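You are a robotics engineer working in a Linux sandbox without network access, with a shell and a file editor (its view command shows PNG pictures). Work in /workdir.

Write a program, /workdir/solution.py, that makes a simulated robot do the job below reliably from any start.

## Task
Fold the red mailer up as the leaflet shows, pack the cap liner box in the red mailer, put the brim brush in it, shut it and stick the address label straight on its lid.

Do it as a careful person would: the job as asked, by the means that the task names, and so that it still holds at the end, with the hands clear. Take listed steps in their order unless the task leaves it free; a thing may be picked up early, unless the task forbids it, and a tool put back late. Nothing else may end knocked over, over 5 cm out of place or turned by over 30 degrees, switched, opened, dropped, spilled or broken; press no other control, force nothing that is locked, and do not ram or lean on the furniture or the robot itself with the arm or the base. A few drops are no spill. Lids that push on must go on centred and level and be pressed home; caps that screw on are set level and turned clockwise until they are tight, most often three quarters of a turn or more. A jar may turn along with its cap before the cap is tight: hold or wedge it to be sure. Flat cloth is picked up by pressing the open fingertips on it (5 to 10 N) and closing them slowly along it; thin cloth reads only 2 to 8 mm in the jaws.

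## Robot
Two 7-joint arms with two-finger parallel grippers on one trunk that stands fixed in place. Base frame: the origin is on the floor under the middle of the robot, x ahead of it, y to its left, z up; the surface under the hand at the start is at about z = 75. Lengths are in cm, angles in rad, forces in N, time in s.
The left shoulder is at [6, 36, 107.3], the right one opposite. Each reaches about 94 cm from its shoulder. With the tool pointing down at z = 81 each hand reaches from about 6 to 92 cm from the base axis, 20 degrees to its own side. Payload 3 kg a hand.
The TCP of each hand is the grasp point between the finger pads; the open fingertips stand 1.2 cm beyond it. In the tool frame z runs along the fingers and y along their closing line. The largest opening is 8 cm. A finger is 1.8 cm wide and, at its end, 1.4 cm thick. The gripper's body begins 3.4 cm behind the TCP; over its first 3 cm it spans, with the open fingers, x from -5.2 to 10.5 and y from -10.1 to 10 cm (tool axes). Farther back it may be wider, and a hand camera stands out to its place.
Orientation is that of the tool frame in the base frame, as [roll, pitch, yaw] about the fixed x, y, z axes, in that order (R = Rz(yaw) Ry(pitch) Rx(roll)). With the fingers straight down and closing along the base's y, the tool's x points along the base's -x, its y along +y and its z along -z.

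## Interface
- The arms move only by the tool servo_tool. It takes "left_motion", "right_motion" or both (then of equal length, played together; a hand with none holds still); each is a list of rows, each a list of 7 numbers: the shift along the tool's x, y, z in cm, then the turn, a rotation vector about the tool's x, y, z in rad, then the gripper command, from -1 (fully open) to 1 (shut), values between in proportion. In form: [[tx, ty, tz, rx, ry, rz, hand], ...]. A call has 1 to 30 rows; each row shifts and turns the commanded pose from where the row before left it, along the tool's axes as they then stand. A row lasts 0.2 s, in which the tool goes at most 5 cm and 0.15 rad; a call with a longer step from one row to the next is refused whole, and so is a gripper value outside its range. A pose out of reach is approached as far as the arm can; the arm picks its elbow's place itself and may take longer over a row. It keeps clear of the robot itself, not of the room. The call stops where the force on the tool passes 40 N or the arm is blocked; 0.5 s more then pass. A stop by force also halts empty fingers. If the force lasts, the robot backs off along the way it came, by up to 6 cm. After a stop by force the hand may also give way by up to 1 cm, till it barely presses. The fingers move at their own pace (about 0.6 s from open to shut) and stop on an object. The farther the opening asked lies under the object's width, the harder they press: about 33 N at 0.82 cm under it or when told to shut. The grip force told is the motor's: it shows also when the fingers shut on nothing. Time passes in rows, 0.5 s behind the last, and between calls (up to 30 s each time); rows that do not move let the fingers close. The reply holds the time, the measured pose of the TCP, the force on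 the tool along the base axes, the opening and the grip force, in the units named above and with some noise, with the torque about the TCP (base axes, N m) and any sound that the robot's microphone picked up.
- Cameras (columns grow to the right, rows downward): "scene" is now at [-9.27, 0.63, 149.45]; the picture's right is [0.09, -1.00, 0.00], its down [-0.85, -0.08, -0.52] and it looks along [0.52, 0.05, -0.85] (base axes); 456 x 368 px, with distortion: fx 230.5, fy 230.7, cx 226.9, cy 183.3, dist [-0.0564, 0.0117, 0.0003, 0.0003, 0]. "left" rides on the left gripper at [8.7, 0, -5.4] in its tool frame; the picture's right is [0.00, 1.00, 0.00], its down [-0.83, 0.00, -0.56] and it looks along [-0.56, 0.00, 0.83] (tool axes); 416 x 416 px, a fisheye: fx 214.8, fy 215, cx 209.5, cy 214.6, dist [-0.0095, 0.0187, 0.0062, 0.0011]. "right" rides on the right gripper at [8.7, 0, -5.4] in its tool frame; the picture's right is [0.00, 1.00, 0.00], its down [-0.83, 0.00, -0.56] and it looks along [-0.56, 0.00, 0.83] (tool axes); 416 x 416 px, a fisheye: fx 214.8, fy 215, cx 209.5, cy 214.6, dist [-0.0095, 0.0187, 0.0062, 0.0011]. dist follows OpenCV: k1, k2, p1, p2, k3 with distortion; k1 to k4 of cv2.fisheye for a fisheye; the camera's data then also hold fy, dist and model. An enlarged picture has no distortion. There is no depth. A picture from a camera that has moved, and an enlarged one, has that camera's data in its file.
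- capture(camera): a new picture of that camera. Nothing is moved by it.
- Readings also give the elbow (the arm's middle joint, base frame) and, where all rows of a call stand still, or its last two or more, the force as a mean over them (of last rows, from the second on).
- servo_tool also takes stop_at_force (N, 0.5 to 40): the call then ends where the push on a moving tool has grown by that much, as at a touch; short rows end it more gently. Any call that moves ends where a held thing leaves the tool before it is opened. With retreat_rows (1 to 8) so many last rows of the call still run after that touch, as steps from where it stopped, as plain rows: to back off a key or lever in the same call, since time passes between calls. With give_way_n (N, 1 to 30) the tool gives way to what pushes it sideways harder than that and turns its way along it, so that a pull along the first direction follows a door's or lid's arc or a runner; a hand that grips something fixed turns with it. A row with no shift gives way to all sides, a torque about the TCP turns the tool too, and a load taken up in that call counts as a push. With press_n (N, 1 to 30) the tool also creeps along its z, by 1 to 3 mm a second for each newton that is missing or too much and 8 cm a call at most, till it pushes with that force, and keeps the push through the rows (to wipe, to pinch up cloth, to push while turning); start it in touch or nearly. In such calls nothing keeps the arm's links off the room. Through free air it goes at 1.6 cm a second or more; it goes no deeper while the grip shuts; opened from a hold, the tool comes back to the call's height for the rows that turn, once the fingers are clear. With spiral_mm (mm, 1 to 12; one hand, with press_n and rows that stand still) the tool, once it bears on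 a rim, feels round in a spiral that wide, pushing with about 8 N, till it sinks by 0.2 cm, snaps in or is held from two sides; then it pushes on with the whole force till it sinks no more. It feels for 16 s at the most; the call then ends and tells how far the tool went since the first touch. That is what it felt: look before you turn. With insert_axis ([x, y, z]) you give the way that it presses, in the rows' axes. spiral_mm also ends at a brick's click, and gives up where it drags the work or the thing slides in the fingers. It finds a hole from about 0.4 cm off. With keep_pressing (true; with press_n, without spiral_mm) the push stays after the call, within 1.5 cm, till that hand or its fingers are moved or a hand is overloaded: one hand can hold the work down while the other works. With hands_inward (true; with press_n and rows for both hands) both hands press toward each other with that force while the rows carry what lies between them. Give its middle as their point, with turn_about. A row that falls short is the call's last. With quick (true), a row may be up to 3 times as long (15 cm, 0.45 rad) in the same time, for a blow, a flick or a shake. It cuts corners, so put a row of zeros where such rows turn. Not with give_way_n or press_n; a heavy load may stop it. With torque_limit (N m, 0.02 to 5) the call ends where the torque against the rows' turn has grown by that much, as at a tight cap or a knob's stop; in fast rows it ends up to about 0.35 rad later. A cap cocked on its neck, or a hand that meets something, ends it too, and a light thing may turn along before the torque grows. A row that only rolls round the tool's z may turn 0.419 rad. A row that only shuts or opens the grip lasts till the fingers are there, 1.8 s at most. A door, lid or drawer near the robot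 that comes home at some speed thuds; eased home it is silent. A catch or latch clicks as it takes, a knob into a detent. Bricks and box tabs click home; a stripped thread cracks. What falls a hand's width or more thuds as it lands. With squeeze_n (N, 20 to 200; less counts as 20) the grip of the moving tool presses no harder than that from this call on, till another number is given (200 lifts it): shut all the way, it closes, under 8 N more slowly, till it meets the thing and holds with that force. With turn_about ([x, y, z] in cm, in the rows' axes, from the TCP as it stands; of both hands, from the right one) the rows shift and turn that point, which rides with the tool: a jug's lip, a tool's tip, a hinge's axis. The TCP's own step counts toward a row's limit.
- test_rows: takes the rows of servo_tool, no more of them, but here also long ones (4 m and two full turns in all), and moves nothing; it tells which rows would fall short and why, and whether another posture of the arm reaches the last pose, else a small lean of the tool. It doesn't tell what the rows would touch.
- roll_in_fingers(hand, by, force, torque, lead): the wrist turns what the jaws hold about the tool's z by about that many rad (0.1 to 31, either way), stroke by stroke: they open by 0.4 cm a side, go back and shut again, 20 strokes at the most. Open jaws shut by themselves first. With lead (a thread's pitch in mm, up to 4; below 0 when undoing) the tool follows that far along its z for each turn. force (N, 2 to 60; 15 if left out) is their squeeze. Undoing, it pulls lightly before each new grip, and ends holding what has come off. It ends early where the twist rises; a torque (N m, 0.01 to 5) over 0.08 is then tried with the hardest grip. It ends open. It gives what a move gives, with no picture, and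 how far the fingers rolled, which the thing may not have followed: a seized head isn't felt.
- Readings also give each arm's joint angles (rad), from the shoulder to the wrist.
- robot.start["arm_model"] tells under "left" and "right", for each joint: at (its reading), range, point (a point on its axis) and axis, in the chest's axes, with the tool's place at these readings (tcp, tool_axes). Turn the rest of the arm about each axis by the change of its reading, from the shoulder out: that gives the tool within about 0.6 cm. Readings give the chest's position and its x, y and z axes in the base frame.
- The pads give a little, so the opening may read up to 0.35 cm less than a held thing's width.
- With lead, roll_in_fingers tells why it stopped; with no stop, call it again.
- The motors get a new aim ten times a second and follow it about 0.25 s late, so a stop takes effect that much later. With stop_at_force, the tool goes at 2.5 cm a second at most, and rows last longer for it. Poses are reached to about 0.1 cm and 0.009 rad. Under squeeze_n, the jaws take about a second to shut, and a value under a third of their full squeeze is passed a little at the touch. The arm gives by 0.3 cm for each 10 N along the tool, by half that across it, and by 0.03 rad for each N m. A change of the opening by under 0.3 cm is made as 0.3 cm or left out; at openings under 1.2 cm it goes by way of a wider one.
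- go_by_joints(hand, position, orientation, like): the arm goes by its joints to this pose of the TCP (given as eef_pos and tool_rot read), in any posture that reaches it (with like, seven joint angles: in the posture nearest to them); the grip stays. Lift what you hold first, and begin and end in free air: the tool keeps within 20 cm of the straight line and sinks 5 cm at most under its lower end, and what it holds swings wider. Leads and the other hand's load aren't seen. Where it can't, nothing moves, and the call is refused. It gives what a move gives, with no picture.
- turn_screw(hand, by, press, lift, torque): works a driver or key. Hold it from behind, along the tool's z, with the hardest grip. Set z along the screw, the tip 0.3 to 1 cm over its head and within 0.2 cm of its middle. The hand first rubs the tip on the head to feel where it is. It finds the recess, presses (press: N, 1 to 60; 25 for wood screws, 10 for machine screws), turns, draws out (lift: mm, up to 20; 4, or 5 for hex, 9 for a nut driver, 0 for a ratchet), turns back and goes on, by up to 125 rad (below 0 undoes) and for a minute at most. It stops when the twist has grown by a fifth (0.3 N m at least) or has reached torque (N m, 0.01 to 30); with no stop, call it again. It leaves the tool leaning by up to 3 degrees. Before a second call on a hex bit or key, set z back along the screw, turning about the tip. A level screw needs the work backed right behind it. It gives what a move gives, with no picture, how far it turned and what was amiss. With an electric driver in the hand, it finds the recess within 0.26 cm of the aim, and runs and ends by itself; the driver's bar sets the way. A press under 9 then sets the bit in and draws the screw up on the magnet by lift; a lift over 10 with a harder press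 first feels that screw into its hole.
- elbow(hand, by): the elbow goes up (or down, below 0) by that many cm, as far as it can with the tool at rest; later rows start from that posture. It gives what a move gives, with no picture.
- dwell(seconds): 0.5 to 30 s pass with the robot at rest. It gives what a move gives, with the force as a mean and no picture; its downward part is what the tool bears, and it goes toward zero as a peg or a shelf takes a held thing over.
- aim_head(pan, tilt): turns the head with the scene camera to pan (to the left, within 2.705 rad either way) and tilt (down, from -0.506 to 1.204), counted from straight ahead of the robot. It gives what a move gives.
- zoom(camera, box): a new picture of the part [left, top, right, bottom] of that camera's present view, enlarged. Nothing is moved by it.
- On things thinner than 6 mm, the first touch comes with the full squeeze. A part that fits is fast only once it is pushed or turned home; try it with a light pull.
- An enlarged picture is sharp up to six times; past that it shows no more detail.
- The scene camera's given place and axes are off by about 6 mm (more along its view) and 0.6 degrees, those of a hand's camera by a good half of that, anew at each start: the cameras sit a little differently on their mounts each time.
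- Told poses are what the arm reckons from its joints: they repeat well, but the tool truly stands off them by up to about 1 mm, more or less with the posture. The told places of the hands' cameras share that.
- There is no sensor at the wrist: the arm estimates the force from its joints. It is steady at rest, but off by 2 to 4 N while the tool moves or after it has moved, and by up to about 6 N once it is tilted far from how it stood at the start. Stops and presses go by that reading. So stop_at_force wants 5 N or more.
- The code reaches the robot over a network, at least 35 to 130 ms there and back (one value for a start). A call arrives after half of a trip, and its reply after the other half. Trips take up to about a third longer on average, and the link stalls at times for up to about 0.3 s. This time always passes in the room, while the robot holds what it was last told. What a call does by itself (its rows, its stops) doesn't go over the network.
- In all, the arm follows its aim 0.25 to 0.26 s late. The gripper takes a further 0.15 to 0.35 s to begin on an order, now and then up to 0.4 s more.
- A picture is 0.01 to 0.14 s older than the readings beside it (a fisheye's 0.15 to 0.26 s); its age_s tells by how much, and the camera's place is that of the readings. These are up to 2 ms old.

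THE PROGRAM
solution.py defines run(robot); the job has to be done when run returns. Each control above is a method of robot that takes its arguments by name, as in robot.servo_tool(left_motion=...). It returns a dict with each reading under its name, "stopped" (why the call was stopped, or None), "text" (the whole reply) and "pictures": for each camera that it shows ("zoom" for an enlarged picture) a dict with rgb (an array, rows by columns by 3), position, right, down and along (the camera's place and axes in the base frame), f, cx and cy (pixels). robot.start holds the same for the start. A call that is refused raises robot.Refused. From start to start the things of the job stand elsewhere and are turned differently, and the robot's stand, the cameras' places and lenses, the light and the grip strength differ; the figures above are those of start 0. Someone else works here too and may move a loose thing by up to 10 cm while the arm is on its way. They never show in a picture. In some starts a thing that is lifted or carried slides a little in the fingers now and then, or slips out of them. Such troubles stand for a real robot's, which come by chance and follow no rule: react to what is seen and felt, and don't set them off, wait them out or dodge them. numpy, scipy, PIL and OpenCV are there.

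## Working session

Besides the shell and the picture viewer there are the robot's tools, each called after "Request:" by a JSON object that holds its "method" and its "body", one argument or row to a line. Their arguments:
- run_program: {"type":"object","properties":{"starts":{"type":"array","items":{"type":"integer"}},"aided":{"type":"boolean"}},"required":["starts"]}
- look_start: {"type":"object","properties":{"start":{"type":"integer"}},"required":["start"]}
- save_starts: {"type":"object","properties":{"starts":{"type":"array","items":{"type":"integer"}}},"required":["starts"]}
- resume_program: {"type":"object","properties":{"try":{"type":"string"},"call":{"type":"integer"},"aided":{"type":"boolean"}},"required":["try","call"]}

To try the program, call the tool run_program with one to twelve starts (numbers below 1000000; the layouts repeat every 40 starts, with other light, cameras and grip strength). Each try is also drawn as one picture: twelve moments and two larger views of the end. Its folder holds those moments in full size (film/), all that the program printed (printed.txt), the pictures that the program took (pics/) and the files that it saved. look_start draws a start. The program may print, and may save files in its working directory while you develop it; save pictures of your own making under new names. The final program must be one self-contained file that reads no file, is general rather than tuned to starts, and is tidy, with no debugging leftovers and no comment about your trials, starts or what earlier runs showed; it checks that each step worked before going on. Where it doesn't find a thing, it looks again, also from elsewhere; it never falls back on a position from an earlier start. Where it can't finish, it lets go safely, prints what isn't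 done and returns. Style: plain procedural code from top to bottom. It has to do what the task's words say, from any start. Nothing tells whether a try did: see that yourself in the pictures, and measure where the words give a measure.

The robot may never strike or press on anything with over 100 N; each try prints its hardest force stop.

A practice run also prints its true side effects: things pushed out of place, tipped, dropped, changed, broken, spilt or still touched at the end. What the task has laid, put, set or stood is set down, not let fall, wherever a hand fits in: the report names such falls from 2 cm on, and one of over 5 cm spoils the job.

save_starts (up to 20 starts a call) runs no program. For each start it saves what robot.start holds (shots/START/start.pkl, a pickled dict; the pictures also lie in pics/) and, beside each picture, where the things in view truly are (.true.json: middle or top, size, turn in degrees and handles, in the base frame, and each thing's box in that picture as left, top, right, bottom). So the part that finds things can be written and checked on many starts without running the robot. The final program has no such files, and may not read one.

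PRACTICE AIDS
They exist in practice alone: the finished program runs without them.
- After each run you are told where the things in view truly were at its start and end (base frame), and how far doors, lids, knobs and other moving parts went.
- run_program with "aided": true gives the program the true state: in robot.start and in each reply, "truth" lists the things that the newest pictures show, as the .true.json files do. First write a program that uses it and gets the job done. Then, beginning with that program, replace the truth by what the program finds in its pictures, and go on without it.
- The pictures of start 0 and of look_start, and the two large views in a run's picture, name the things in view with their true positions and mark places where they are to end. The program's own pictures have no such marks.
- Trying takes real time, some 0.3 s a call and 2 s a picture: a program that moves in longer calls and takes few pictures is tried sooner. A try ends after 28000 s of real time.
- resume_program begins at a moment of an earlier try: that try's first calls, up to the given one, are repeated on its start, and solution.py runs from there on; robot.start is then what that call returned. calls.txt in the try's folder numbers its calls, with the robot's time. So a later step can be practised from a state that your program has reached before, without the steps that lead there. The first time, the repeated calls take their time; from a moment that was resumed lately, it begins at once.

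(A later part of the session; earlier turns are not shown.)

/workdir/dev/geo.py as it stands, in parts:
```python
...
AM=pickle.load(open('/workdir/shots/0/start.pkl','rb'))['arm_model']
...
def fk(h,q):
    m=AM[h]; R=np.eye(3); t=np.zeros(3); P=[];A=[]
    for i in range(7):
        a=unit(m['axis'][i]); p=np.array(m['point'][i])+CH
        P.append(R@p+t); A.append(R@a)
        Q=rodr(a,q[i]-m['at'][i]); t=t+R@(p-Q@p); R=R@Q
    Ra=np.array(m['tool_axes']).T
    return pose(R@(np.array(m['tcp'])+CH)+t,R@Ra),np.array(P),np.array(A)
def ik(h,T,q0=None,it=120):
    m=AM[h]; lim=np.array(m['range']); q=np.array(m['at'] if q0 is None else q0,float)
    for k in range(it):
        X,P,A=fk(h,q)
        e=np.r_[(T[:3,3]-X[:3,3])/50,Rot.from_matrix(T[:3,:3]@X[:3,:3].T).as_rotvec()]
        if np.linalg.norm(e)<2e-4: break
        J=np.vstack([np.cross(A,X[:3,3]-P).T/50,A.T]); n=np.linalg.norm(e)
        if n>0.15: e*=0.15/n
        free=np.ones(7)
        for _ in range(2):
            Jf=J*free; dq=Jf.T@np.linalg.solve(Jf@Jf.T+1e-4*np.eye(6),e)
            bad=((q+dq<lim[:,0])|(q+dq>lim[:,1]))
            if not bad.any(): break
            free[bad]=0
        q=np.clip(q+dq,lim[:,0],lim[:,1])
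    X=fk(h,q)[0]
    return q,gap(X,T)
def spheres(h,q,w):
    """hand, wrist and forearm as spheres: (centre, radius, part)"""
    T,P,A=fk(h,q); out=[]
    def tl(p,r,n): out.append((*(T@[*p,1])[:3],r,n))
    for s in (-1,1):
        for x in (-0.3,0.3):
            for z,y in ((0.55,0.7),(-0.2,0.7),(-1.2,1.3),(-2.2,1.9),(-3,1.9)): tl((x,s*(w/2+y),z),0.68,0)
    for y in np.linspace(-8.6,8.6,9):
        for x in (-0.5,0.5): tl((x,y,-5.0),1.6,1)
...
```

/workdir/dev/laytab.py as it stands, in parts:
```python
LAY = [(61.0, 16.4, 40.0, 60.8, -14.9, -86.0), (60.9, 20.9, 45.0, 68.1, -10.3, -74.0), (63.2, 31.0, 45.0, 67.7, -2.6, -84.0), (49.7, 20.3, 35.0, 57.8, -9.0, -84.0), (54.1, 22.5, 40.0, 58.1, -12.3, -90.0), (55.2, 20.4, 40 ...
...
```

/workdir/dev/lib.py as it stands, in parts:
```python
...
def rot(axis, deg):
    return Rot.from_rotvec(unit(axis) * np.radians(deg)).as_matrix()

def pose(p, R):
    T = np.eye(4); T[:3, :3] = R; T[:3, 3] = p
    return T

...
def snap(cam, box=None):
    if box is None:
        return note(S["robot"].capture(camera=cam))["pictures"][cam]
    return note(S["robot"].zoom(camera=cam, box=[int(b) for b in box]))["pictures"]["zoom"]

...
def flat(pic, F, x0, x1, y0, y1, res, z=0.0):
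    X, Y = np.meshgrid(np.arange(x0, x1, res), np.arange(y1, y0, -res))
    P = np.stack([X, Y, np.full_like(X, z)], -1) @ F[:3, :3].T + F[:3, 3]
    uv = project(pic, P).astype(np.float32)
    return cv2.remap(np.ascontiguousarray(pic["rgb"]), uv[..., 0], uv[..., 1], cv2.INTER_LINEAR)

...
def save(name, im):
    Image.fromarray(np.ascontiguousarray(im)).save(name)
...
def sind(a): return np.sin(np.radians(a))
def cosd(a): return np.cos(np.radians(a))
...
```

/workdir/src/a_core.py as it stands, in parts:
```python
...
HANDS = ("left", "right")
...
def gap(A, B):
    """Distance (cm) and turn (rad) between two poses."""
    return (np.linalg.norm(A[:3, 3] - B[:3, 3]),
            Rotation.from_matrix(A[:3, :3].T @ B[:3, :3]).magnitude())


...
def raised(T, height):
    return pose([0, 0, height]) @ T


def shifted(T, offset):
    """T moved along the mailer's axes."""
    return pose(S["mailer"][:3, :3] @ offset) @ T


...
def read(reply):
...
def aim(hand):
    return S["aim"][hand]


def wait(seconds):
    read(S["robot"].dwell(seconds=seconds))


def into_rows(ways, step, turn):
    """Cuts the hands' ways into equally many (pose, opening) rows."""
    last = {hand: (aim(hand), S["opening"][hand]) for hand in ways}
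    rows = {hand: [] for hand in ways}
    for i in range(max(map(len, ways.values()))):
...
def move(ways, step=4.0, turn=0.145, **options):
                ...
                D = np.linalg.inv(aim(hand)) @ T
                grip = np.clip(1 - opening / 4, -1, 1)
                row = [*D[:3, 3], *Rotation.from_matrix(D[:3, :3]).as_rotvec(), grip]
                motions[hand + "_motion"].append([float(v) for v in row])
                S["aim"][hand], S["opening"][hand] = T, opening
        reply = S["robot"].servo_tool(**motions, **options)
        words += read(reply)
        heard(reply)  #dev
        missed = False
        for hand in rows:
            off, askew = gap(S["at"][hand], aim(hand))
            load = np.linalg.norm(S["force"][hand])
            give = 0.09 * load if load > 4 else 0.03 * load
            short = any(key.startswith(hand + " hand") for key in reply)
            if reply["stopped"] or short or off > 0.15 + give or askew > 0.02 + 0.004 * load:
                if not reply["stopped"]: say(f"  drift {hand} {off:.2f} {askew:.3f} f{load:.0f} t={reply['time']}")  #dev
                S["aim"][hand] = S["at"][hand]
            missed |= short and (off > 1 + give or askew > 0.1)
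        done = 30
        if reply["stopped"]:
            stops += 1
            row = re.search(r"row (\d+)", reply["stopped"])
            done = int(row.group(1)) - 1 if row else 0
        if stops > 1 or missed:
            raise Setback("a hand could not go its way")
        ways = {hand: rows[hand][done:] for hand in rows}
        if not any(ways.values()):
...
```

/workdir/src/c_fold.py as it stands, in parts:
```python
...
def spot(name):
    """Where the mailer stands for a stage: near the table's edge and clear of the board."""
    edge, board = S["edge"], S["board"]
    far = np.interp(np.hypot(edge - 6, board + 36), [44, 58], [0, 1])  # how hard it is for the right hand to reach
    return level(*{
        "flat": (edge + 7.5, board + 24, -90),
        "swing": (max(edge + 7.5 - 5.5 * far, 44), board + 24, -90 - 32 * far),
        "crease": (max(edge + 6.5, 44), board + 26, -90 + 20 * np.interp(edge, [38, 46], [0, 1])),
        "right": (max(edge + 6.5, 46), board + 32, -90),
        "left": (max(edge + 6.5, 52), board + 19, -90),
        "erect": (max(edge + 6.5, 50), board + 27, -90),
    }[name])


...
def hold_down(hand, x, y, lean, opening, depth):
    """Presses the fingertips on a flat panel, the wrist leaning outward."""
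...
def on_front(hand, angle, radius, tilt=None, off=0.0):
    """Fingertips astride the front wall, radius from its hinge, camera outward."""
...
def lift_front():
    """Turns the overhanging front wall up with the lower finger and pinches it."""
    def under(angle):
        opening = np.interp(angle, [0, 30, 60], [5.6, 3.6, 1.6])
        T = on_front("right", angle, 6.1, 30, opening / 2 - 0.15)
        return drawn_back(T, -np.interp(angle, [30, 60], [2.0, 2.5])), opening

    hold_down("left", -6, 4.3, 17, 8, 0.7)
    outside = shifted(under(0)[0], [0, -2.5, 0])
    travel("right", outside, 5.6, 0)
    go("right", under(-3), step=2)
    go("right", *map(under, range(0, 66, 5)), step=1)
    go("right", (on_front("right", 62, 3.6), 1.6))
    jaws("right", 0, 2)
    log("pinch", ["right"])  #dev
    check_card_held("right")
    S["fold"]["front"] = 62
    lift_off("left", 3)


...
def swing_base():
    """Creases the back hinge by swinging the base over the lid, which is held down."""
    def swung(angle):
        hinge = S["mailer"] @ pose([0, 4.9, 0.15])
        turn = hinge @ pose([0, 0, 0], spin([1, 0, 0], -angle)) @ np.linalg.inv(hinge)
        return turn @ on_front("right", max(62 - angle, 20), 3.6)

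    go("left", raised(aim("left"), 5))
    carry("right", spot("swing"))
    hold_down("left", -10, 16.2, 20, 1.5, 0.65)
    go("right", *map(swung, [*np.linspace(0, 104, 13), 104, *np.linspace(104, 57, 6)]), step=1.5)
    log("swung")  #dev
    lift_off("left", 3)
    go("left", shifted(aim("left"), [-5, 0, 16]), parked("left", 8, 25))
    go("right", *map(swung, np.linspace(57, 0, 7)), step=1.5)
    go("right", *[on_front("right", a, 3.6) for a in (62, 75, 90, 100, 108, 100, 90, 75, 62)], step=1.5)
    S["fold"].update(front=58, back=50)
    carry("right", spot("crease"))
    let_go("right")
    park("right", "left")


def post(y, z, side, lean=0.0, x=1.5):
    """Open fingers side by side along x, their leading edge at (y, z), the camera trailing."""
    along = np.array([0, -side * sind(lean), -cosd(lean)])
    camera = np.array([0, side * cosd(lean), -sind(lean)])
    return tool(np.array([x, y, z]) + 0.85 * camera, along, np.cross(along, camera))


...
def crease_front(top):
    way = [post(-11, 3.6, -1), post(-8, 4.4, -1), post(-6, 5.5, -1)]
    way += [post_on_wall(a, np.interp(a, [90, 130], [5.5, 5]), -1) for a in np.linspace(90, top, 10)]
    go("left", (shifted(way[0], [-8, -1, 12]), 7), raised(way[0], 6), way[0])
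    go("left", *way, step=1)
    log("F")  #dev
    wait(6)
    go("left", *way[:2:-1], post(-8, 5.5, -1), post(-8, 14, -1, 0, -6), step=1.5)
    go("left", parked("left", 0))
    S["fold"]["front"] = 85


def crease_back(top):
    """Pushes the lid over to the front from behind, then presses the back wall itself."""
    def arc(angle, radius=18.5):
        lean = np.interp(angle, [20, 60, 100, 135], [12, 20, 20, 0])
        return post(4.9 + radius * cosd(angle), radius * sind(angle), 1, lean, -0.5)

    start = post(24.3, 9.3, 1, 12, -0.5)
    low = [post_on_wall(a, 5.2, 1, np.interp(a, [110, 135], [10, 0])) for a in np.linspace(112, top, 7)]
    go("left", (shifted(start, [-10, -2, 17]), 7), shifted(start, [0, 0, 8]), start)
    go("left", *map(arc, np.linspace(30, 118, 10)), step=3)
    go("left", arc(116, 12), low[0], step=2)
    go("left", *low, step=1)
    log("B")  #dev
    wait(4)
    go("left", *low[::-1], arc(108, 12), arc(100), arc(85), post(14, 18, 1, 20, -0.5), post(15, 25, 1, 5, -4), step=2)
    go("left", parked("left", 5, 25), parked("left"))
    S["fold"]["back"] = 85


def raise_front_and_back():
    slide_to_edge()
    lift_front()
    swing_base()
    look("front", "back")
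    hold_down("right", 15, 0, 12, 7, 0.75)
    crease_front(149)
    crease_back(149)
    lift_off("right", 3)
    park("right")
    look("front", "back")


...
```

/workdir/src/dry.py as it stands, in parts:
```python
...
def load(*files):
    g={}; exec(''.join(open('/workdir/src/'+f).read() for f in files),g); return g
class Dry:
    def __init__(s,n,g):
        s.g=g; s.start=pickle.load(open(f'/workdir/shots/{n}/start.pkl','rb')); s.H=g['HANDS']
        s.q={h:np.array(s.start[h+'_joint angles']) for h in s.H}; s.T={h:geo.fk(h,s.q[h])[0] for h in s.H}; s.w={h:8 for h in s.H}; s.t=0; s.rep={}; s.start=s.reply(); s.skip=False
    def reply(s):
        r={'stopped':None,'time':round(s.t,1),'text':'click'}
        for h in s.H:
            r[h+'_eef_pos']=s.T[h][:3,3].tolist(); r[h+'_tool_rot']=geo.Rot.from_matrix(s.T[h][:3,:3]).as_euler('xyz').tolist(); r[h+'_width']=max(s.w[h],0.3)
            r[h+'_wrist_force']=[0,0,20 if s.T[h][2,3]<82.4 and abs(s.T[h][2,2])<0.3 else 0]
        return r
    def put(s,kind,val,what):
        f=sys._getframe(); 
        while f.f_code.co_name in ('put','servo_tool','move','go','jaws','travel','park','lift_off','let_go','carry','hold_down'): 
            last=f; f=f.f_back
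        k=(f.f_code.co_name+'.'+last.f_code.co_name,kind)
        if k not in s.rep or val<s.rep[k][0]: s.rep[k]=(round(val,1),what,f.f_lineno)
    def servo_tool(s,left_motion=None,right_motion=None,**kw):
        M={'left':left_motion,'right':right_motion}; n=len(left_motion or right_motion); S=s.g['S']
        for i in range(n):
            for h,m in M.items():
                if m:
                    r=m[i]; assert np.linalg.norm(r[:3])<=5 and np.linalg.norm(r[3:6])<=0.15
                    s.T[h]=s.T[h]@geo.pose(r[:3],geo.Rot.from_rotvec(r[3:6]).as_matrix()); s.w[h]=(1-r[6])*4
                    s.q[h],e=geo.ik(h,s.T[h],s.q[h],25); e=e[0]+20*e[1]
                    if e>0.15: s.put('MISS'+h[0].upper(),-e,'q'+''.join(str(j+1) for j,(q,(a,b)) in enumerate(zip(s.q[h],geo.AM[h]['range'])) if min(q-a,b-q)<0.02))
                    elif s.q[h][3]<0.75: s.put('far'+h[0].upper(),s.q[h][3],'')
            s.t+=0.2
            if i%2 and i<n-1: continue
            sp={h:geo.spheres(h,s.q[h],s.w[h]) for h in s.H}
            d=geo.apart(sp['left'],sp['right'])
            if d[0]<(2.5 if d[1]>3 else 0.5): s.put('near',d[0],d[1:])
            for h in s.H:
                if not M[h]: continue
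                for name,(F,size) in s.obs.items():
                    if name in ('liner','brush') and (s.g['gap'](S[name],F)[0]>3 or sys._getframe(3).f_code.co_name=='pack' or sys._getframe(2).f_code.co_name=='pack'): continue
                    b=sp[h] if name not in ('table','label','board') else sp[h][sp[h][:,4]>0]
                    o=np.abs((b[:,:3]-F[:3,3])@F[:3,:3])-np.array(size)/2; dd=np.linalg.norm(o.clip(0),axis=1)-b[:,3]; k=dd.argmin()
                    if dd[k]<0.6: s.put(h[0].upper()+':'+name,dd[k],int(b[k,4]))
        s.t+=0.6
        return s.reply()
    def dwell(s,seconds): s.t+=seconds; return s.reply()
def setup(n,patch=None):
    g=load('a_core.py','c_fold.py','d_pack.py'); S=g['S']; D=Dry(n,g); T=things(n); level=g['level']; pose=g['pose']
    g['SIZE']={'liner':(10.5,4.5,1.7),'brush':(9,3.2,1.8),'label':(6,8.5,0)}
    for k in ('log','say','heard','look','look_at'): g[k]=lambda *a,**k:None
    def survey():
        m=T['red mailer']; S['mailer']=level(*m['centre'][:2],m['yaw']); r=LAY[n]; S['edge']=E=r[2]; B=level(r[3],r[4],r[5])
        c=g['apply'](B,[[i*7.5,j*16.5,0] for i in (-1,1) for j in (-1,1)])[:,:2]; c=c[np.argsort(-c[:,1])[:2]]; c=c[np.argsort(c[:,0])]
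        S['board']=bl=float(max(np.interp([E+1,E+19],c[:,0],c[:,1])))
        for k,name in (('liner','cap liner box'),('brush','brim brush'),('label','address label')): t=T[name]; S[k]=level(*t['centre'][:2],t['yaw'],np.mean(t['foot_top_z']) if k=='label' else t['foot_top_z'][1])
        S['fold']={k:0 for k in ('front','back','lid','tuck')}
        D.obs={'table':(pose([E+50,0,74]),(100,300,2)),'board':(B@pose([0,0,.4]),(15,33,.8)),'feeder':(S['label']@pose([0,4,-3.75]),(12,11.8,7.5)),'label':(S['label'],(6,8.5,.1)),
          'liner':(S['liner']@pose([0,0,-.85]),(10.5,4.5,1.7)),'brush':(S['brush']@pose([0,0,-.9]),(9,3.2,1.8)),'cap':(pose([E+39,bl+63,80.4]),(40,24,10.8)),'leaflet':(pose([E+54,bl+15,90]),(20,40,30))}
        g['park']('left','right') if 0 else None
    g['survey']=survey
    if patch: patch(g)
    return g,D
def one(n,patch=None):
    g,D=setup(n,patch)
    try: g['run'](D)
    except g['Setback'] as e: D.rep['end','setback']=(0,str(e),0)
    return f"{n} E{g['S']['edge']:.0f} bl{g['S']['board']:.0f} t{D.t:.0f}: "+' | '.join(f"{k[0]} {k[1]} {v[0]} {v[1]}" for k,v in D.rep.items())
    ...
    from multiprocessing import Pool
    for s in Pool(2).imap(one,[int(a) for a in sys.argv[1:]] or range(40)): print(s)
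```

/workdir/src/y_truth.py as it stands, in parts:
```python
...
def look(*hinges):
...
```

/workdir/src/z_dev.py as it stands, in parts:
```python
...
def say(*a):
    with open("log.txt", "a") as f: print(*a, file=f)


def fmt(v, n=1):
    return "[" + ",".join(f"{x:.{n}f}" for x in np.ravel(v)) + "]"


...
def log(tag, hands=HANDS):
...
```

View /workdir/m.png

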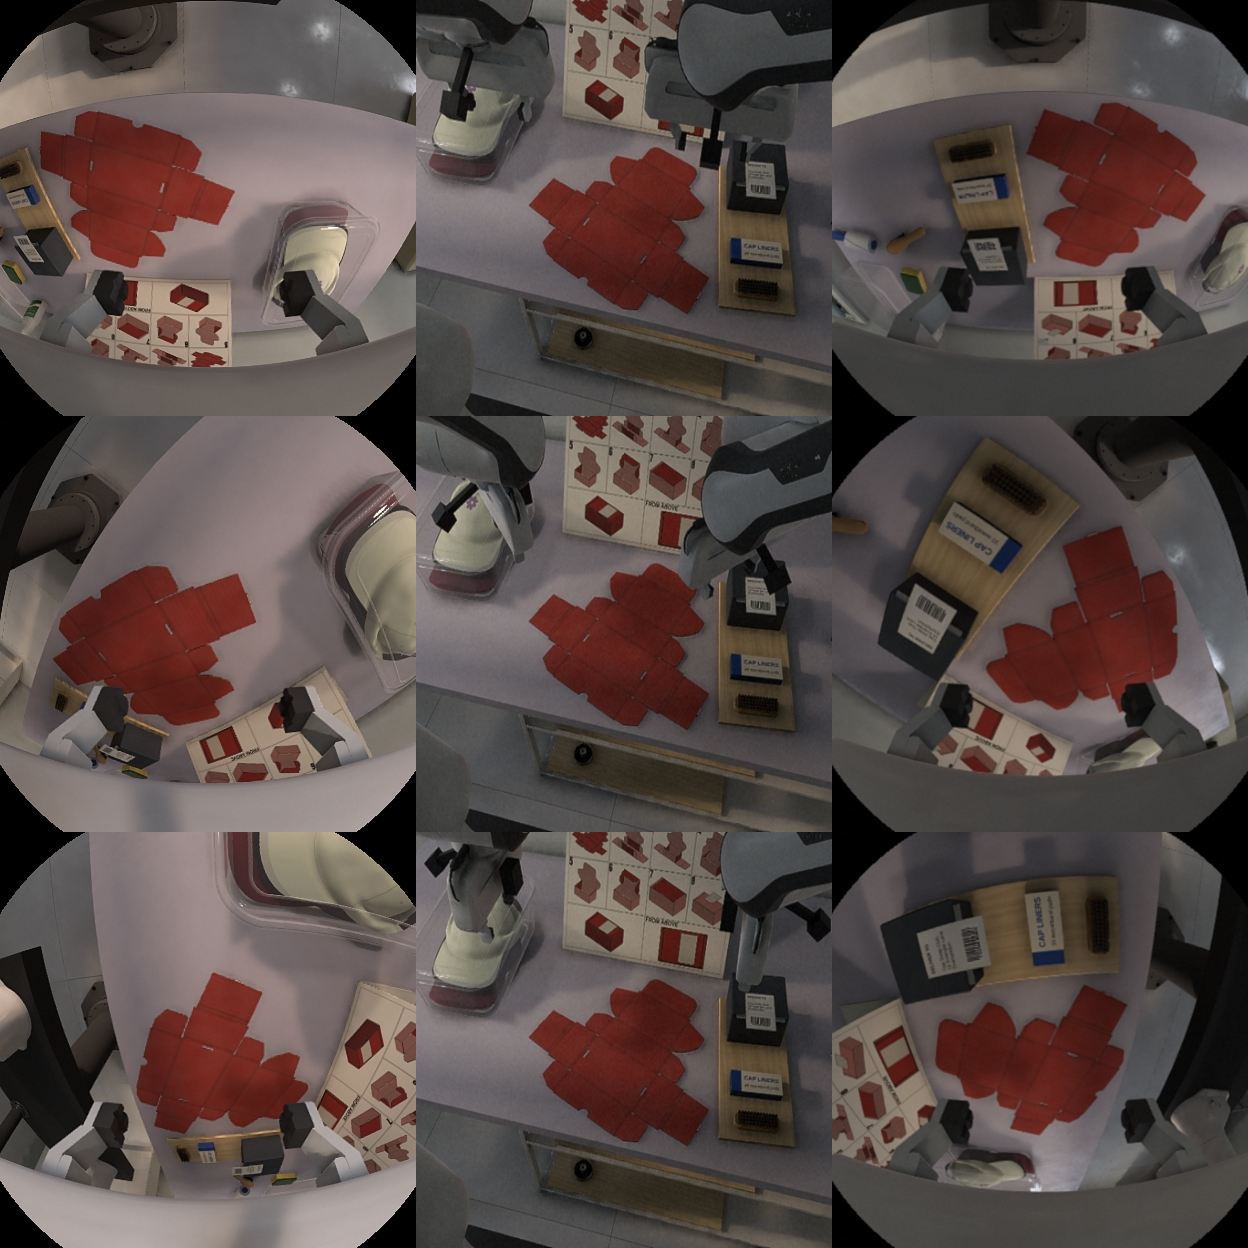

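```bash
cd /workdir/dev; python - <<'E'
from lib import *
import pickle
L=pickle.load(open('/workdir/runs/073_start3/look01.pkl','rb')); a=pickle.load(open('/workdir/runs/073_start3/look02.pkl','rb'))['views']['scene']; b=L['views']['left']
best=[]
for x0 in np.arange(74,86,0.5):
  for lean in range(0,60,3):
    R=np.column_stack([[0,-1,0],[sind(lean),0,cosd(lean)],[-cosd(lean),0,sind(lean)]]); F=pose([x0,20,75],R)
    A=flat(a,F,-8,10,1,16,0.2).astype(float)[...,1]; B=flat(b,F,-8,10,1,16,0.2).astype(np.float32)[...,1]
    r=cv2.matchTemplate(A.astype(np.float32),B[6:-6,6:-6],cv2.TM_CCOEFF_NORMED); best.append((round(float(r.max()),2),x0,lean,np.unravel_index(r.argmax(),r.shape)))
print(sorted(best,reverse=True)[:8])
ims=[]
from laytab import LAY
for n in (3,18,0,6,1,7):
    st=pickle.load(open(f'/workdir/shots/{n}/start.pkl','rb')); E=LAY[n][2]
    im=flat(st['pictures']['scene'],pose([0,0,75],rot([0,0,1],-90)),-70,30,E-3,E+62,0.25).copy()
    for x in range(0,70,10): cv2.line(im,(0,int((62-x)*4)),(400,int((62-x)*4)),(0,255,0),1)
    for y in range(-70,30,10): cv2.line(im,(int((y+70)*4),0),(int((y+70)*4),260),(0,255,255) if y==0 else (0,160,0),1)
    cv2.putText(im,str(n),(5,20),0,0.7,(255,255,0),2); ims.append(im)
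save('/workdir/m.png',np.vstack([np.hstack(ims[:3]),np.hstack(ims[3:])]))
E
```

```text
[(0.97, np.float64(81.5), 30, (np.int64(7), np.int64(0))), (0.96, np.float64(82.0), 30, (np.int64(7), np.int64(0))), (0.96, np.float64(82.0), 27, (np.int64(7), np.int64(0))), (0.96, np.float64(81.0), 33, (np.int64(7), np.int64(0))), (0.96, np.float64(81.0), 30, (np.int64(7), np.int64(1))), (0.96, np.float64(80.5), 33, (np.int64(7), np.int64(1))), (0.95, np.float64(82.5), 27, (np.int64(7), np.int64(0))), (0.95, np.float64(82.5), 24, (np.int64(7), np.int64(0)))]
```

View /workdir/m.png

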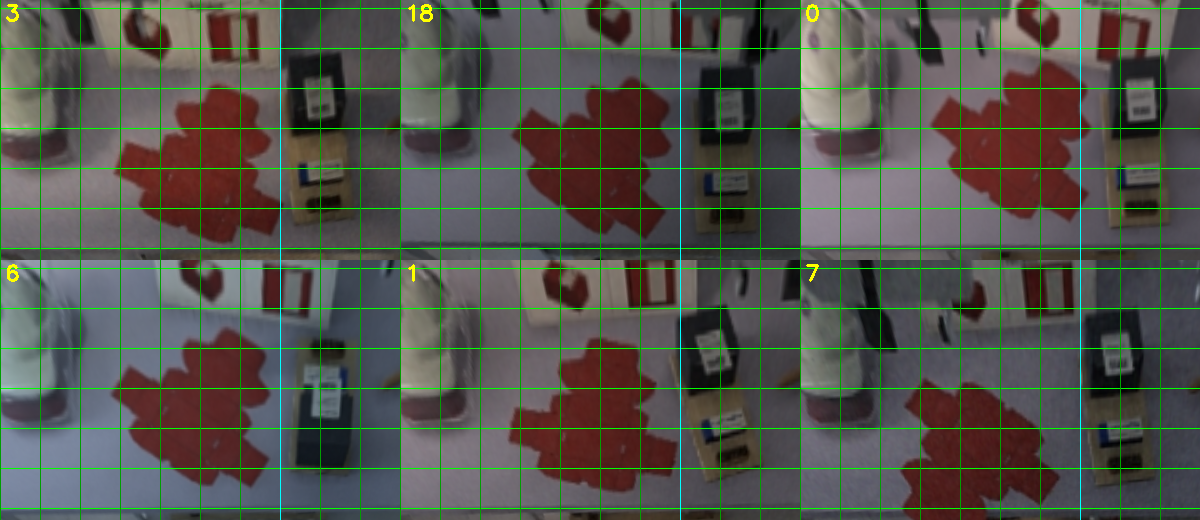

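```bash
cd /workdir; python - <<'E'
import re
s=open('dev/geo.py').read()
s=s.replace("""    X=fk(h,q)[0]
    return q,gap(X,T)""","""    X=fk(h,q)[0]
    return q,gap(X,T)
def ik_up(h,T,q0,it=25):
    q,e=ik(h,T,q0,it)
    X,P,A=fk(h,q); J=np.vstack([np.cross(A,X[:3,3]-P).T/50,A.T]); n=np.linalg.svd(J)[2][-1]
    g=np.r_[np.cross(A[:3],P[3]-P[:3])[:,2],np.zeros(4)]; lim=np.array(AM[h]['range'])
    g=g/30+1.5*(np.clip(lim[:,0]+0.25-q,0,9)-np.clip(q-lim[:,1]+0.25,0,9))*4
    d=np.clip(0.5*(g@n),-0.08,0.08)
    if abs(d)>0.01: q,e=ik(h,T,np.clip(q+d*n,lim[:,0],lim[:,1]),it)
    return q,e""")
open('dev/geo.py','w').write(s)
s=open('src/dry.py').read()
s=s.replace("geo.ik(h,s.T[h],s.q[h],25)","geo.ik_up(h,s.T[h],s.q[h],25)")
s=s.replace("elif s.q[h][3]<0.75:","elif s.q[h][3]>2.95: s.put('tight'+h[0].upper(),-s.q[h][3]*10,'')\n                    elif s.q[h][3]<0.75:")
s=s.replace("'leaflet':(pose([E+54,bl+15,90]),(20,40,30))","'leaflet':(pose([E+44,bl+15,75],g['spin']([0,1,0],30))@pose([5,0,15]),(10,44,34))")
s=s.replace("if dd[k]<0.6: s.put","if dd[k]<0.6 and not(name in('liner','brush') and dd[k]>-0.8 and s.w[h]<4.6): s.put")
s=s.replace("""    for s in Pool(2).imap(one,[int(a) for a in sys.argv[1:]] or range(40)): print(s)""","""    import collections
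    d=collections.defaultdict(list)
    for l in Pool(2).imap(one,[int(a) for a in sys.argv[1:]] or range(40)):
        n=l.split()[0]
        for it in l.split(': ',1)[1].strip().split(' | '):
            p=it.split(' ',3)
            if len(p)>=3: d[p[0].split('.')[0],p[1]].append((float(p[2]),n,p[3] if len(p)>3 else ''))
    for k,v in d.items():
        v.sort(); seen=[]; v=[x for x in v if x[1] not in seen and not seen.append(x[1])]
        print(*k,len(v),' '.join(f"{n}:{x}{w if i==0 else ''}" for i,(x,n,w) in enumerate(v[:7])))""")
open('src/dry.py','w').write(s)
E
cd src; export OMP_NUM_THREADS=1; time python dry.py
```

```text
swing_base near 29 11:-3.6(5, 4) 15:-2.7 2:-2.1 7:-1.8 34:-1.4 14:-1.3 27:-1.0
crease_front tightL 20 18:-30.4 22:-30.4 24:-30.4 27:-30.4 29:-30.4 3:-30.4 31:-30.4
crease_front near 40 18:-5.0(5, 5) 3:-5.0 31:-5.0 28:-3.0 27:-2.9 29:-2.9 8:-2.5
crease_back near 40 28:-4.6(1, 5) 30:-4.2 25:-3.7 8:-3.6 32:-3.5 12:-3.1 39:-3.1
fold_ears near 40 21:-2.1(5, 5) 19:-1.8 10:-0.8 16:-0.8 33:-0.8 36:-0.7 20:-0.6
crease_wing L:cap 21 18:-0.61 22:-0.6 24:-0.6 28:-0.6 3:-0.6 30:-0.6 31:-0.6
lift_front near 31 16:1.3(5, 2) 34:1.3 1:1.4 11:1.4 31:1.4 8:1.4 10:1.6
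latch_side near 18 33:-1.7(5, 5) 21:-1.1 19:-0.8 8:-0.4 34:-0.2 7:-0.0 15:0.1
take_label MISSR 7 6:-45.7q4 36:-23.7 8:-14.2 15:-7.1 12:-5.0 1:-1.9 7:-1.4
slide_to_edge L:leaflet 2 39:-2.11 3:-0.3
grab_front tightL 7 18:-30.2 3:-29.7 22:-29.6 24:-29.6 27:-29.6 29:-29.6 39:-29.6
raise_side L:cap 8 18:0.11 22:0.1 24:0.1 28:0.1 3:0.1 30:0.1 31:0.1
nudge_back L:cap 8 18:-0.01 22:-0.0 24:-0.0 28:-0.0 3:-0.0 30:-0.0 31:-0.0
roll_side L:cap 8 18:0.11 22:0.1 24:0.1 28:0.1 3:0.1 30:0.1 31:0.1
raise_front_and_back R:feeder 1 6:0.12
roll_side R:feeder 2 36:-1.61 6:-1.6
hold_side R:feeder 2 36:-2.44 6:-2.4
leave_side R:feeder 2 36:-1.94 6:-1.9
take_label R:feeder 1 6:-0.70
take_label R:table 1 6:0.21
take_label R:board 1 6:-0.61
take_label R:label 1 6:0.21
stick_label farR 2 6:0.4 36:0.7
stick_label MISSR 5 6:-75.7q 36:-20.2 8:-1.1 12:-0.9 30:-0.8
slide_to_edge near 2 7:-6.8(5, 4) 11:2.1
slide_to_edge farR 1 7:0.7
roll_side near 15 33:-1.7(5, 5) 21:-1.3 19:-1.0 34:-0.4 8:-0.3 7:-0.2 15:-0.1
erect_sides near 4 33:1.1(5, 5) 21:1.7 8:1.7 19:2.1
shut_lid farL 4 21:0.5 33:0.5 19:0.7 8:0.7
slide_to_edge R:feeder 2 9:0.12 36:0.3
pinch_tuck farR 1 11:0.7
prepare_lid farR 1 11:0.7
shut_lid MISSL 3 33:-2.7q 21:-1.3 19:-0.6
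swing_base farR 2 23:0.7 37:0.7
slide_to_edge L:cap 3 29:-1.52 32:-0.1 24:0.6
fold_ears L:cap 1 28:0.65
slide_to_edge tightL 2 31:-30.3 30:-29.7
lift_front tightL 1 31:-29.5
crease_back farL 1 33:0.7
raise_side R:feeder 1 36:-0.91
hold_side R:label 1 36:-1.04
leave_side R:label 1 36:-0.64
stick_label near 1 36:-1.9(5, 5)
real	1m21.470s
user	2m40.888s
sys	0m0.147s
```

```bash
cd /workdir/src; python - <<'E'
s=open('c_fold.py').read()
s=s.replace('''"crease": (max(edge + 6.5, 44), board + 26, -90 + 20 * np.interp(edge, [38, 46], [0, 1])),''','''"crease": (max(edge + 6.5, 48), board + 30, -70),''')
s=s.replace('''"right": (max(edge + 6.5, 46), board + 32, -90),''','''"right": (max(edge + 6.5, 48), board + 32, -90),''')
s=s.replace('hold_down("right", 15, 0, 12, 7, 0.75)','hold_down("right", 17.5, 0, 20, 7, 0.75)')
s=s.replace('''go("left", (shifted(way[0], [-8, -1, 12]), 7), raised(way[0], 6), way[0])''','''go("left", (shifted(way[0], [-6, 2, 12]), 7), raised(way[0], 6), way[0])''')
s=s.replace('''    start = post(24.3, 9.3, 1, 12, -0.5)
''','''    angle = S["fold"]["back"]
    start = post(7.6 + 21.2 * cosd(angle), 21.2 * sind(angle) - 3.8, 1, 12, -0.5)
''').replace("np.linspace(30, 118, 10)","np.linspace(angle - 8, 118, 10)")
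s=s.replace('''    go("right", (on_front("right", 62, 3.6), 1.6))
''','''    S["fold"]["front"] = 58
    look("front")
    go("right", (on_front("right", 62, 3.6), 1.6))
''').replace('front=58, back=50','front=52, back=39')
open('c_fold.py','w').write(s)
s=open('a_core.py').read()
a=s.index("        missed = False\n"); b=s.index("        done = 30")
s=s[:a]+'''        missed = False
        for hand in rows:
            short = any(key.startswith(hand + " hand") for key in reply)
            if reply["stopped"] or short:
                missed |= short and max(np.divide(gap(S["at"][hand], aim(hand)), (1.5, 0.1))) > 1
                S["aim"][hand] = S["at"][hand]
'''+s[b:]
s=s.replace('''    read(S["robot"].dwell(seconds=seconds))
''','''    read(S["robot"].dwell(seconds=seconds))
    for hand in HANDS:
        load = np.linalg.norm(S["force"][hand])
        if load < 5 and max(np.divide(gap(S["at"][hand], aim(hand)), (0.15 + 0.03 * load, 0.03))) > 1:
            say(f"  drift {hand}", fmt(gap(S["at"][hand], aim(hand)), 3), S["last"]["time"])  #dev
            S["aim"][hand] = S["at"][hand]
''')
open('a_core.py','w').write(s)
s=open('dry.py').read()
s=s.replace("    try: g['run'](D)\n","""    import os
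    only=os.environ.get('ONLY')
    if only:
        S=g['S']; S.update(robot=D,at={},force={},width={}); g['read'](D.start); S.update(aim=dict(S['at']),opening=dict(S['width'])); g['survey']()
        st=only.split(',')
        if st[0]!='f':
            S['mailer']=g['spot']('crease' if st[0]=='e' else 'erect'); S['fold'].update(front=85,back=85)
            g['move']({h:[g['parked'](h)] for h in g['HANDS']}); D.rep={}
        if st[0] in 'psl' : S['fold'].update(lid=-59,tuck=55,back=90)
        def go(D):
            for x in st:
                if x=='f': g['raise_front_and_back']()
                if x=='e': g['erect_sides']()
                if x=='w': g['pinch_tuck']('left'); g['prepare_lid']()
                if x=='p': g['pack']('liner',(),4.0); g['pack']('brush',('liner',),2.9)
                if x=='s': g['shut_lid']()
                if x=='l': g['take_label'](); g['stick_label']()
        g['run']=go
    try: g['run'](D)
""").replace("for k in ('log','say',","for k in ('fmt','log','say',")
open('dry.py','w').write(s)
E
export OMP_NUM_THREADS=1; python dry.py 3; echo; ONLY=f python dry.py
```

```text
slide_to_edge L:leaflet 1 3:-0.31
swing_base near 1 3:2.1(5, 3)
crease_front tightL 1 3:-29.7
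crease_back near 1 3:1.6(5, 5)
grab_front tightL 1 3:-29.9
fold_ears near 1 3:1.1(5, 4)
raise_side L:cap 1 3:0.11
nudge_back L:cap 1 3:-0.01
roll_side L:cap 1 3:0.11
crease_wing L:cap 1 3:-0.61

swing_base near 29 11:-3.6(5, 4) 15:-2.7 2:-2.1 7:-1.8 34:-1.4 14:-1.3 27:-1.0
crease_front tightL 10 27:-29.8 29:-29.8 18:-29.7 3:-29.7 6:-29.7 0:-29.6 23:-29.6
crease_back near 38 28:-1.1(1, 5) 8:-0.6 25:0.1 30:0.4 12:1.1 32:1.1 17:1.2
lift_front near 31 16:1.3(5, 2) 34:1.3 1:1.4 11:1.4 31:1.4 8:1.4 10:1.6
slide_to_edge L:leaflet 2 39:-2.11 3:-0.3
slide_to_edge near 2 7:-6.8(5, 4) 11:2.1
slide_to_edge farR 1 7:0.7
slide_to_edge R:feeder 2 9:0.12 36:0.3
swing_base farR 2 23:0.7 37:0.7
slide_to_edge L:cap 3 29:-1.52 32:-0.1 24:0.6
crease_front near 1 28:2.2(4, 5)
slide_to_edge tightL 2 31:-30.3 30:-29.7
lift_front tightL 1 31:-29.5
```

```bash
cd /workdir/src; ./mk; cat > ../ll <<'E'
#!/bin/bash
# ll N [pattern] : logs of the last N runs without the plain look lines
for d in $(ls -d /workdir/runs/* | tail -$1); do echo "== $(basename $d) $(tail -1 $d/calls.txt | cut -c1-14)"; grep -E "${2:-.}" $d/log.txt | grep -vE '^\[(look|at|surveyed)\] t=[0-9.]+ d\[-?0\.[01][0-9],-?0\.[01][0-9]\]-?[01]\.0 $'| cut -c1-200; done; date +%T
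E
chmod +x ../ll
```

```text
(no output)
```

Request:
{"method": "run_program", "body": {
  "starts": [3,11],
  "aided": true
}}

```text
start 3: the program ran to its end; ended at 137 s after 79 calls; force stops 1, the hardest at 40 N; side effects: none; picture: runs/074_start3/film.png
truly, at the start (base frame, cm): red mailer middle [49.7, 20.3, 75.1], turned -111.0 degrees; cap liner box middle [52.3, -9.6, 76.6], turned -84.0 degrees; red mailer inside top [50.1, 20.2, 75.3], turned -111.0 degrees; brim brush middle [44.9, -10.5, 76.7], turned -84.0 degrees; address label middle [63.3, -8.4, 83.3], turned -84.0 degrees; red mailer left outer wall middle [53.9, 30.9, 75.1], turned to -0.0 degrees (shut 90.0, open 0.0); cap brush middle [65.9, -32.8, 76.6], turned -62.0 degrees; red mailer left wall top middle [55.2, 34.1, 75.1], turned to -0.0 degrees (shut 90.0, open 0.0); red mailer left back ear middle [60.7, 26.9, 75.1], turned to 0.0 degrees (shut 90.0, open 0.0); red mailer left front ear middle [46.2, 32.6, 75.1], turned to -0.0 degrees (shut 90.0, open 0.0); red mailer left inner wall middle [56.4, 37.1, 75.1], turned to -0.0 degrees (shut 90.0, open 0.0); red mailer back wall middle [57.2, 17.4, 75.1], turned to -0.0 degrees (shut 90.0, open 0.0); label feeder middle [67.3, -8.0, 79.5], turned -84.0 degrees; red mailer front wall middle [42.4, 23.2, 75.1], turned to 0.0 degrees (shut 90.0, open 0.0); red mailer left lid wing middle [67.8, 23.3, 75.1], turned to 0.0 degrees (shut 90.0, open 0.0); parcel board middle [57.8, -9.0, 75.4], turned -84.0 degrees
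truly, at the end (base frame, cm): red mailer middle [45.2, 26.3, 75.2], turned -53.0 degrees; cap liner box middle [52.3, -9.6, 76.6], turned -84.0 degrees; red mailer inside top [45.5, 26.5, 75.3], turned -53.0 degrees; brim brush middle [44.9, -10.5, 76.7], turned -84.0 degrees; address label middle [63.3, -8.4, 83.3], turned -84.0 degrees; red mailer left lid wing middle [43.9, 37.1, 86.0], turned to 0.2 degrees (shut 90.0, open 0.0); red mailer tuck flap middle [49.8, 29.8, 93.4], turned to 0.5 degrees (shut 90.0, open 0.0); red mailer lid middle [49.5, 29.6, 86.0], turned to 0.7 degrees (shut 90.0, open 0.0); red mailer left front ear middle [34.3, 30.8, 77.9], turned to -6.9 degrees (shut 90.0, open 0.0); red mailer left back ear middle [43.7, 37.7, 78.0], turned to -17.5 degrees (shut 90.0, open 0.0); red mailer right lid wing middle [55.2, 22.0, 86.0], turned to 0.0 degrees (shut 90.0, open 0.0); red mailer left wall top middle [36.3, 38.1, 75.2], turned to 0.0 degrees (shut 90.0, open 0.0); red mailer left outer wall middle [38.3, 35.4, 75.2], turned to 0.0 degrees (shut 90.0, open 0.0); red mailer left inner wall middle [34.3, 40.7, 75.2], turned to 0.0 degrees (shut 90.0, open 0.0); red mailer right front ear middle [46.5, 14.6, 77.9], turned to -6.9 degrees (shut 90.0, open 0.0); red mailer front wall middle [40.6, 22.8, 78.0], turned to 73.4 degrees (shut 90.0, open 0.0)
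truly, parts that move: red mailer left outer wall turns from 90 (shut) to 0 (open) degrees: -0 at the start, -0 to 0.8 on the way, 0 at the end; red mailer left wall top turns from 90 (shut) to 0 (open) degrees: -0 at the start, -0 to -0 on the way, 0 at the end; red mailer left back ear turns from 90 (shut) to 0 (open) degrees: 0 at the start, -40.1 to 1.4 on the way, -17.5 at the end; red mailer left front ear turns from 90 (shut) to 0 (open) degrees: -0 at the start, -19.2 to 1.4 on the way, -6.9 at the end; red mailer left inner wall turns from 90 (shut) to 0 (open) degrees: -0 at the start, -0 to -0 on the way, 0 at the end; red mailer back wall turns from 90 (shut) to 0 (open) degrees: -0 at the start, -0 to 151.8 on the way, 86.7 at the end; red mailer front wall turns from 90 (shut) to 0 (open) degrees: 0 at the start, 0 to 145.1 on the way, 73.4 at the end; red mailer left lid wing turns from 90 (shut) to 0 (open) degrees: 0 at the start, 0 to 1.4 on the way, 0.2 at the end

start 11: the program ran to its end; ended at 596 s after 336 calls; force stops 0; side effects: none; picture: runs/074_start11/film.png
truly, at the start (base frame, cm): red mailer middle [62.9, 29.5, 75.1], turned -119.0 degrees; cap liner box middle [68.7, -4.0, 76.6], turned -85.0 degrees; red mailer inside top [63.3, 29.3, 75.3], turned -119.0 degrees; brim brush middle [61.3, -4.7, 76.7], turned -85.0 degrees; address label middle [79.7, -3.1, 83.3], turned -85.0 degrees; red mailer left front ear middle [61.0, 42.1, 75.1], turned to -0.0 degrees (shut 90.0, open 0.0); red mailer front wall middle [56.0, 33.3, 75.1], turned to 0.0 degrees (shut 90.0, open 0.0); red mailer left outer wall middle [68.4, 39.5, 75.1], turned to -0.0 degrees (shut 90.0, open 0.0); red mailer left wall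 top middle [70.0, 42.4, 75.1], turned to -0.0 degrees (shut 90.0, open 0.0); red mailer left inner wall middle [71.6, 45.3, 75.1], turned to -0.0 degrees (shut 90.0, open 0.0); red mailer right front ear middle [51.2, 24.3, 75.1], turned to -0.0 degrees (shut 90.0, open 0.0); red mailer left back ear middle [74.6, 34.6, 75.1], turned to 0.0 degrees (shut 90.0, open 0.0); red mailer back wall middle [69.9, 25.6, 75.1], turned to -0.0 degrees (shut 90.0, open 0.0); red mailer right outer wall middle [57.4, 19.5, 75.1], turned to -0.0 degrees (shut 90.0, open 0.0); red mailer right wall top middle [55.8, 16.5, 75.1], turned to -0.0 degrees (shut 90.0, open 0.0); red mailer right back ear middle [64.9, 16.8, 75.1], turned to 0.0 degrees (shut 90.0, open 0.0)
truly, at the end (base frame, cm): address label middle [57.8, 27.8, 81.2], turned -88.0 degrees; red mailer left wall top middle [56.7, 38.4, 81.3], turned to 82.7 degrees (shut 90.0, open 0.0); red mailer right wall top middle [57.4, 22.3, 81.2], turned to 94.8 degrees (shut 90.0, open 0.0); red mailer right outer wall middle [57.4, 22.0, 78.2], turned to 89.6 degrees (shut 90.0, open 0.0); red mailer left outer wall middle [56.7, 38.7, 78.2], turned to 89.6 degrees (shut 90.0, open 0.0); red mailer right lid wing middle [57.5, 23.2, 78.8], turned to 91.3 degrees (shut 90.0, open 0.0); red mailer left inner wall middle [56.7, 38.0, 78.4], turned to 96.5 degrees (shut 90.0, open 0.0); red mailer lid middle [57.1, 30.4, 81.0], turned to 91.5 degrees (shut 90.0, open 0.0); red mailer front wall middle [52.1, 30.1, 78.2], turned to 89.2 degrees (shut 90.0, open 0.0); red mailer tuck flap middle [52.4, 30.2, 78.1], turned to 88.1 degrees (shut 90.0, open 0.0); red mailer back wall middle [61.9, 30.6, 78.2], turned to 91.3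 degrees (shut 90.0, open 0.0); parcel board middle [74.2, -3.5, 75.4], turned -85.0 degrees; label feeder middle [83.8, -2.7, 79.5], turned -85.0 degrees; box lid middle [86.3, 65.8, 85.0], turned -88.0 degrees; baseball cap middle [87.2, 66.4, 79.9], its own corners [[72.3, 72.9, 76.5], [73.3, 58.0, 76.3], [94.3, 58.8, 76.5], [100.0, 75.7, 81.2]], 68% lying open; baseball cap middle [86.9, 66.4, 79.6], its own corners [[73.3, 73.6, 75.6], [73.9, 58.2, 75.6], [94.7, 60.3, 76.4], [94.8, 73.8, 76.6]], 70% lying open
truly, parts that move: red mailer left front ear turns from 90 (shut) to 0 (open) degrees: -0 at the start, -15.8 to 152.7 on the way, 89.4 at the end; red mailer front wall turns from 90 (shut) to 0 (open) degrees: 0 at the start, 0 to 143.8 on the way, 89.2 at the end; red mailer left outer wall turns from 90 (shut) to 0 (open) degrees: -0 at the start, -0.9 to 90.4 on the way, 89.6 at the end; red mailer left wall top turns from 90 (shut) to 0 (open) degrees: -0 at the start, -0 to 90 on the way, 82.7 at the end; red mailer left inner wall turns from 90 (shut) to 0 (open) degrees: -0 at the start, -0 to 107.1 on the way, 96.5 at the end; red mailer right front ear turns from 90 (shut) to 0 (open) degrees: -0 at the start, -15.8 to 148.5 on the way, 89.4 at the end; red mailer left back ear turns from 90 (shut) to 0 (open) degrees: 0 at the start, -31.4 to 146.5 on the way, 89.4 at the end; red mailer back wall turns from 90 (shut) to 0 (open) degrees: -0 at the start, -0.1 to 149.5 on the way, 91.3 at the end
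```

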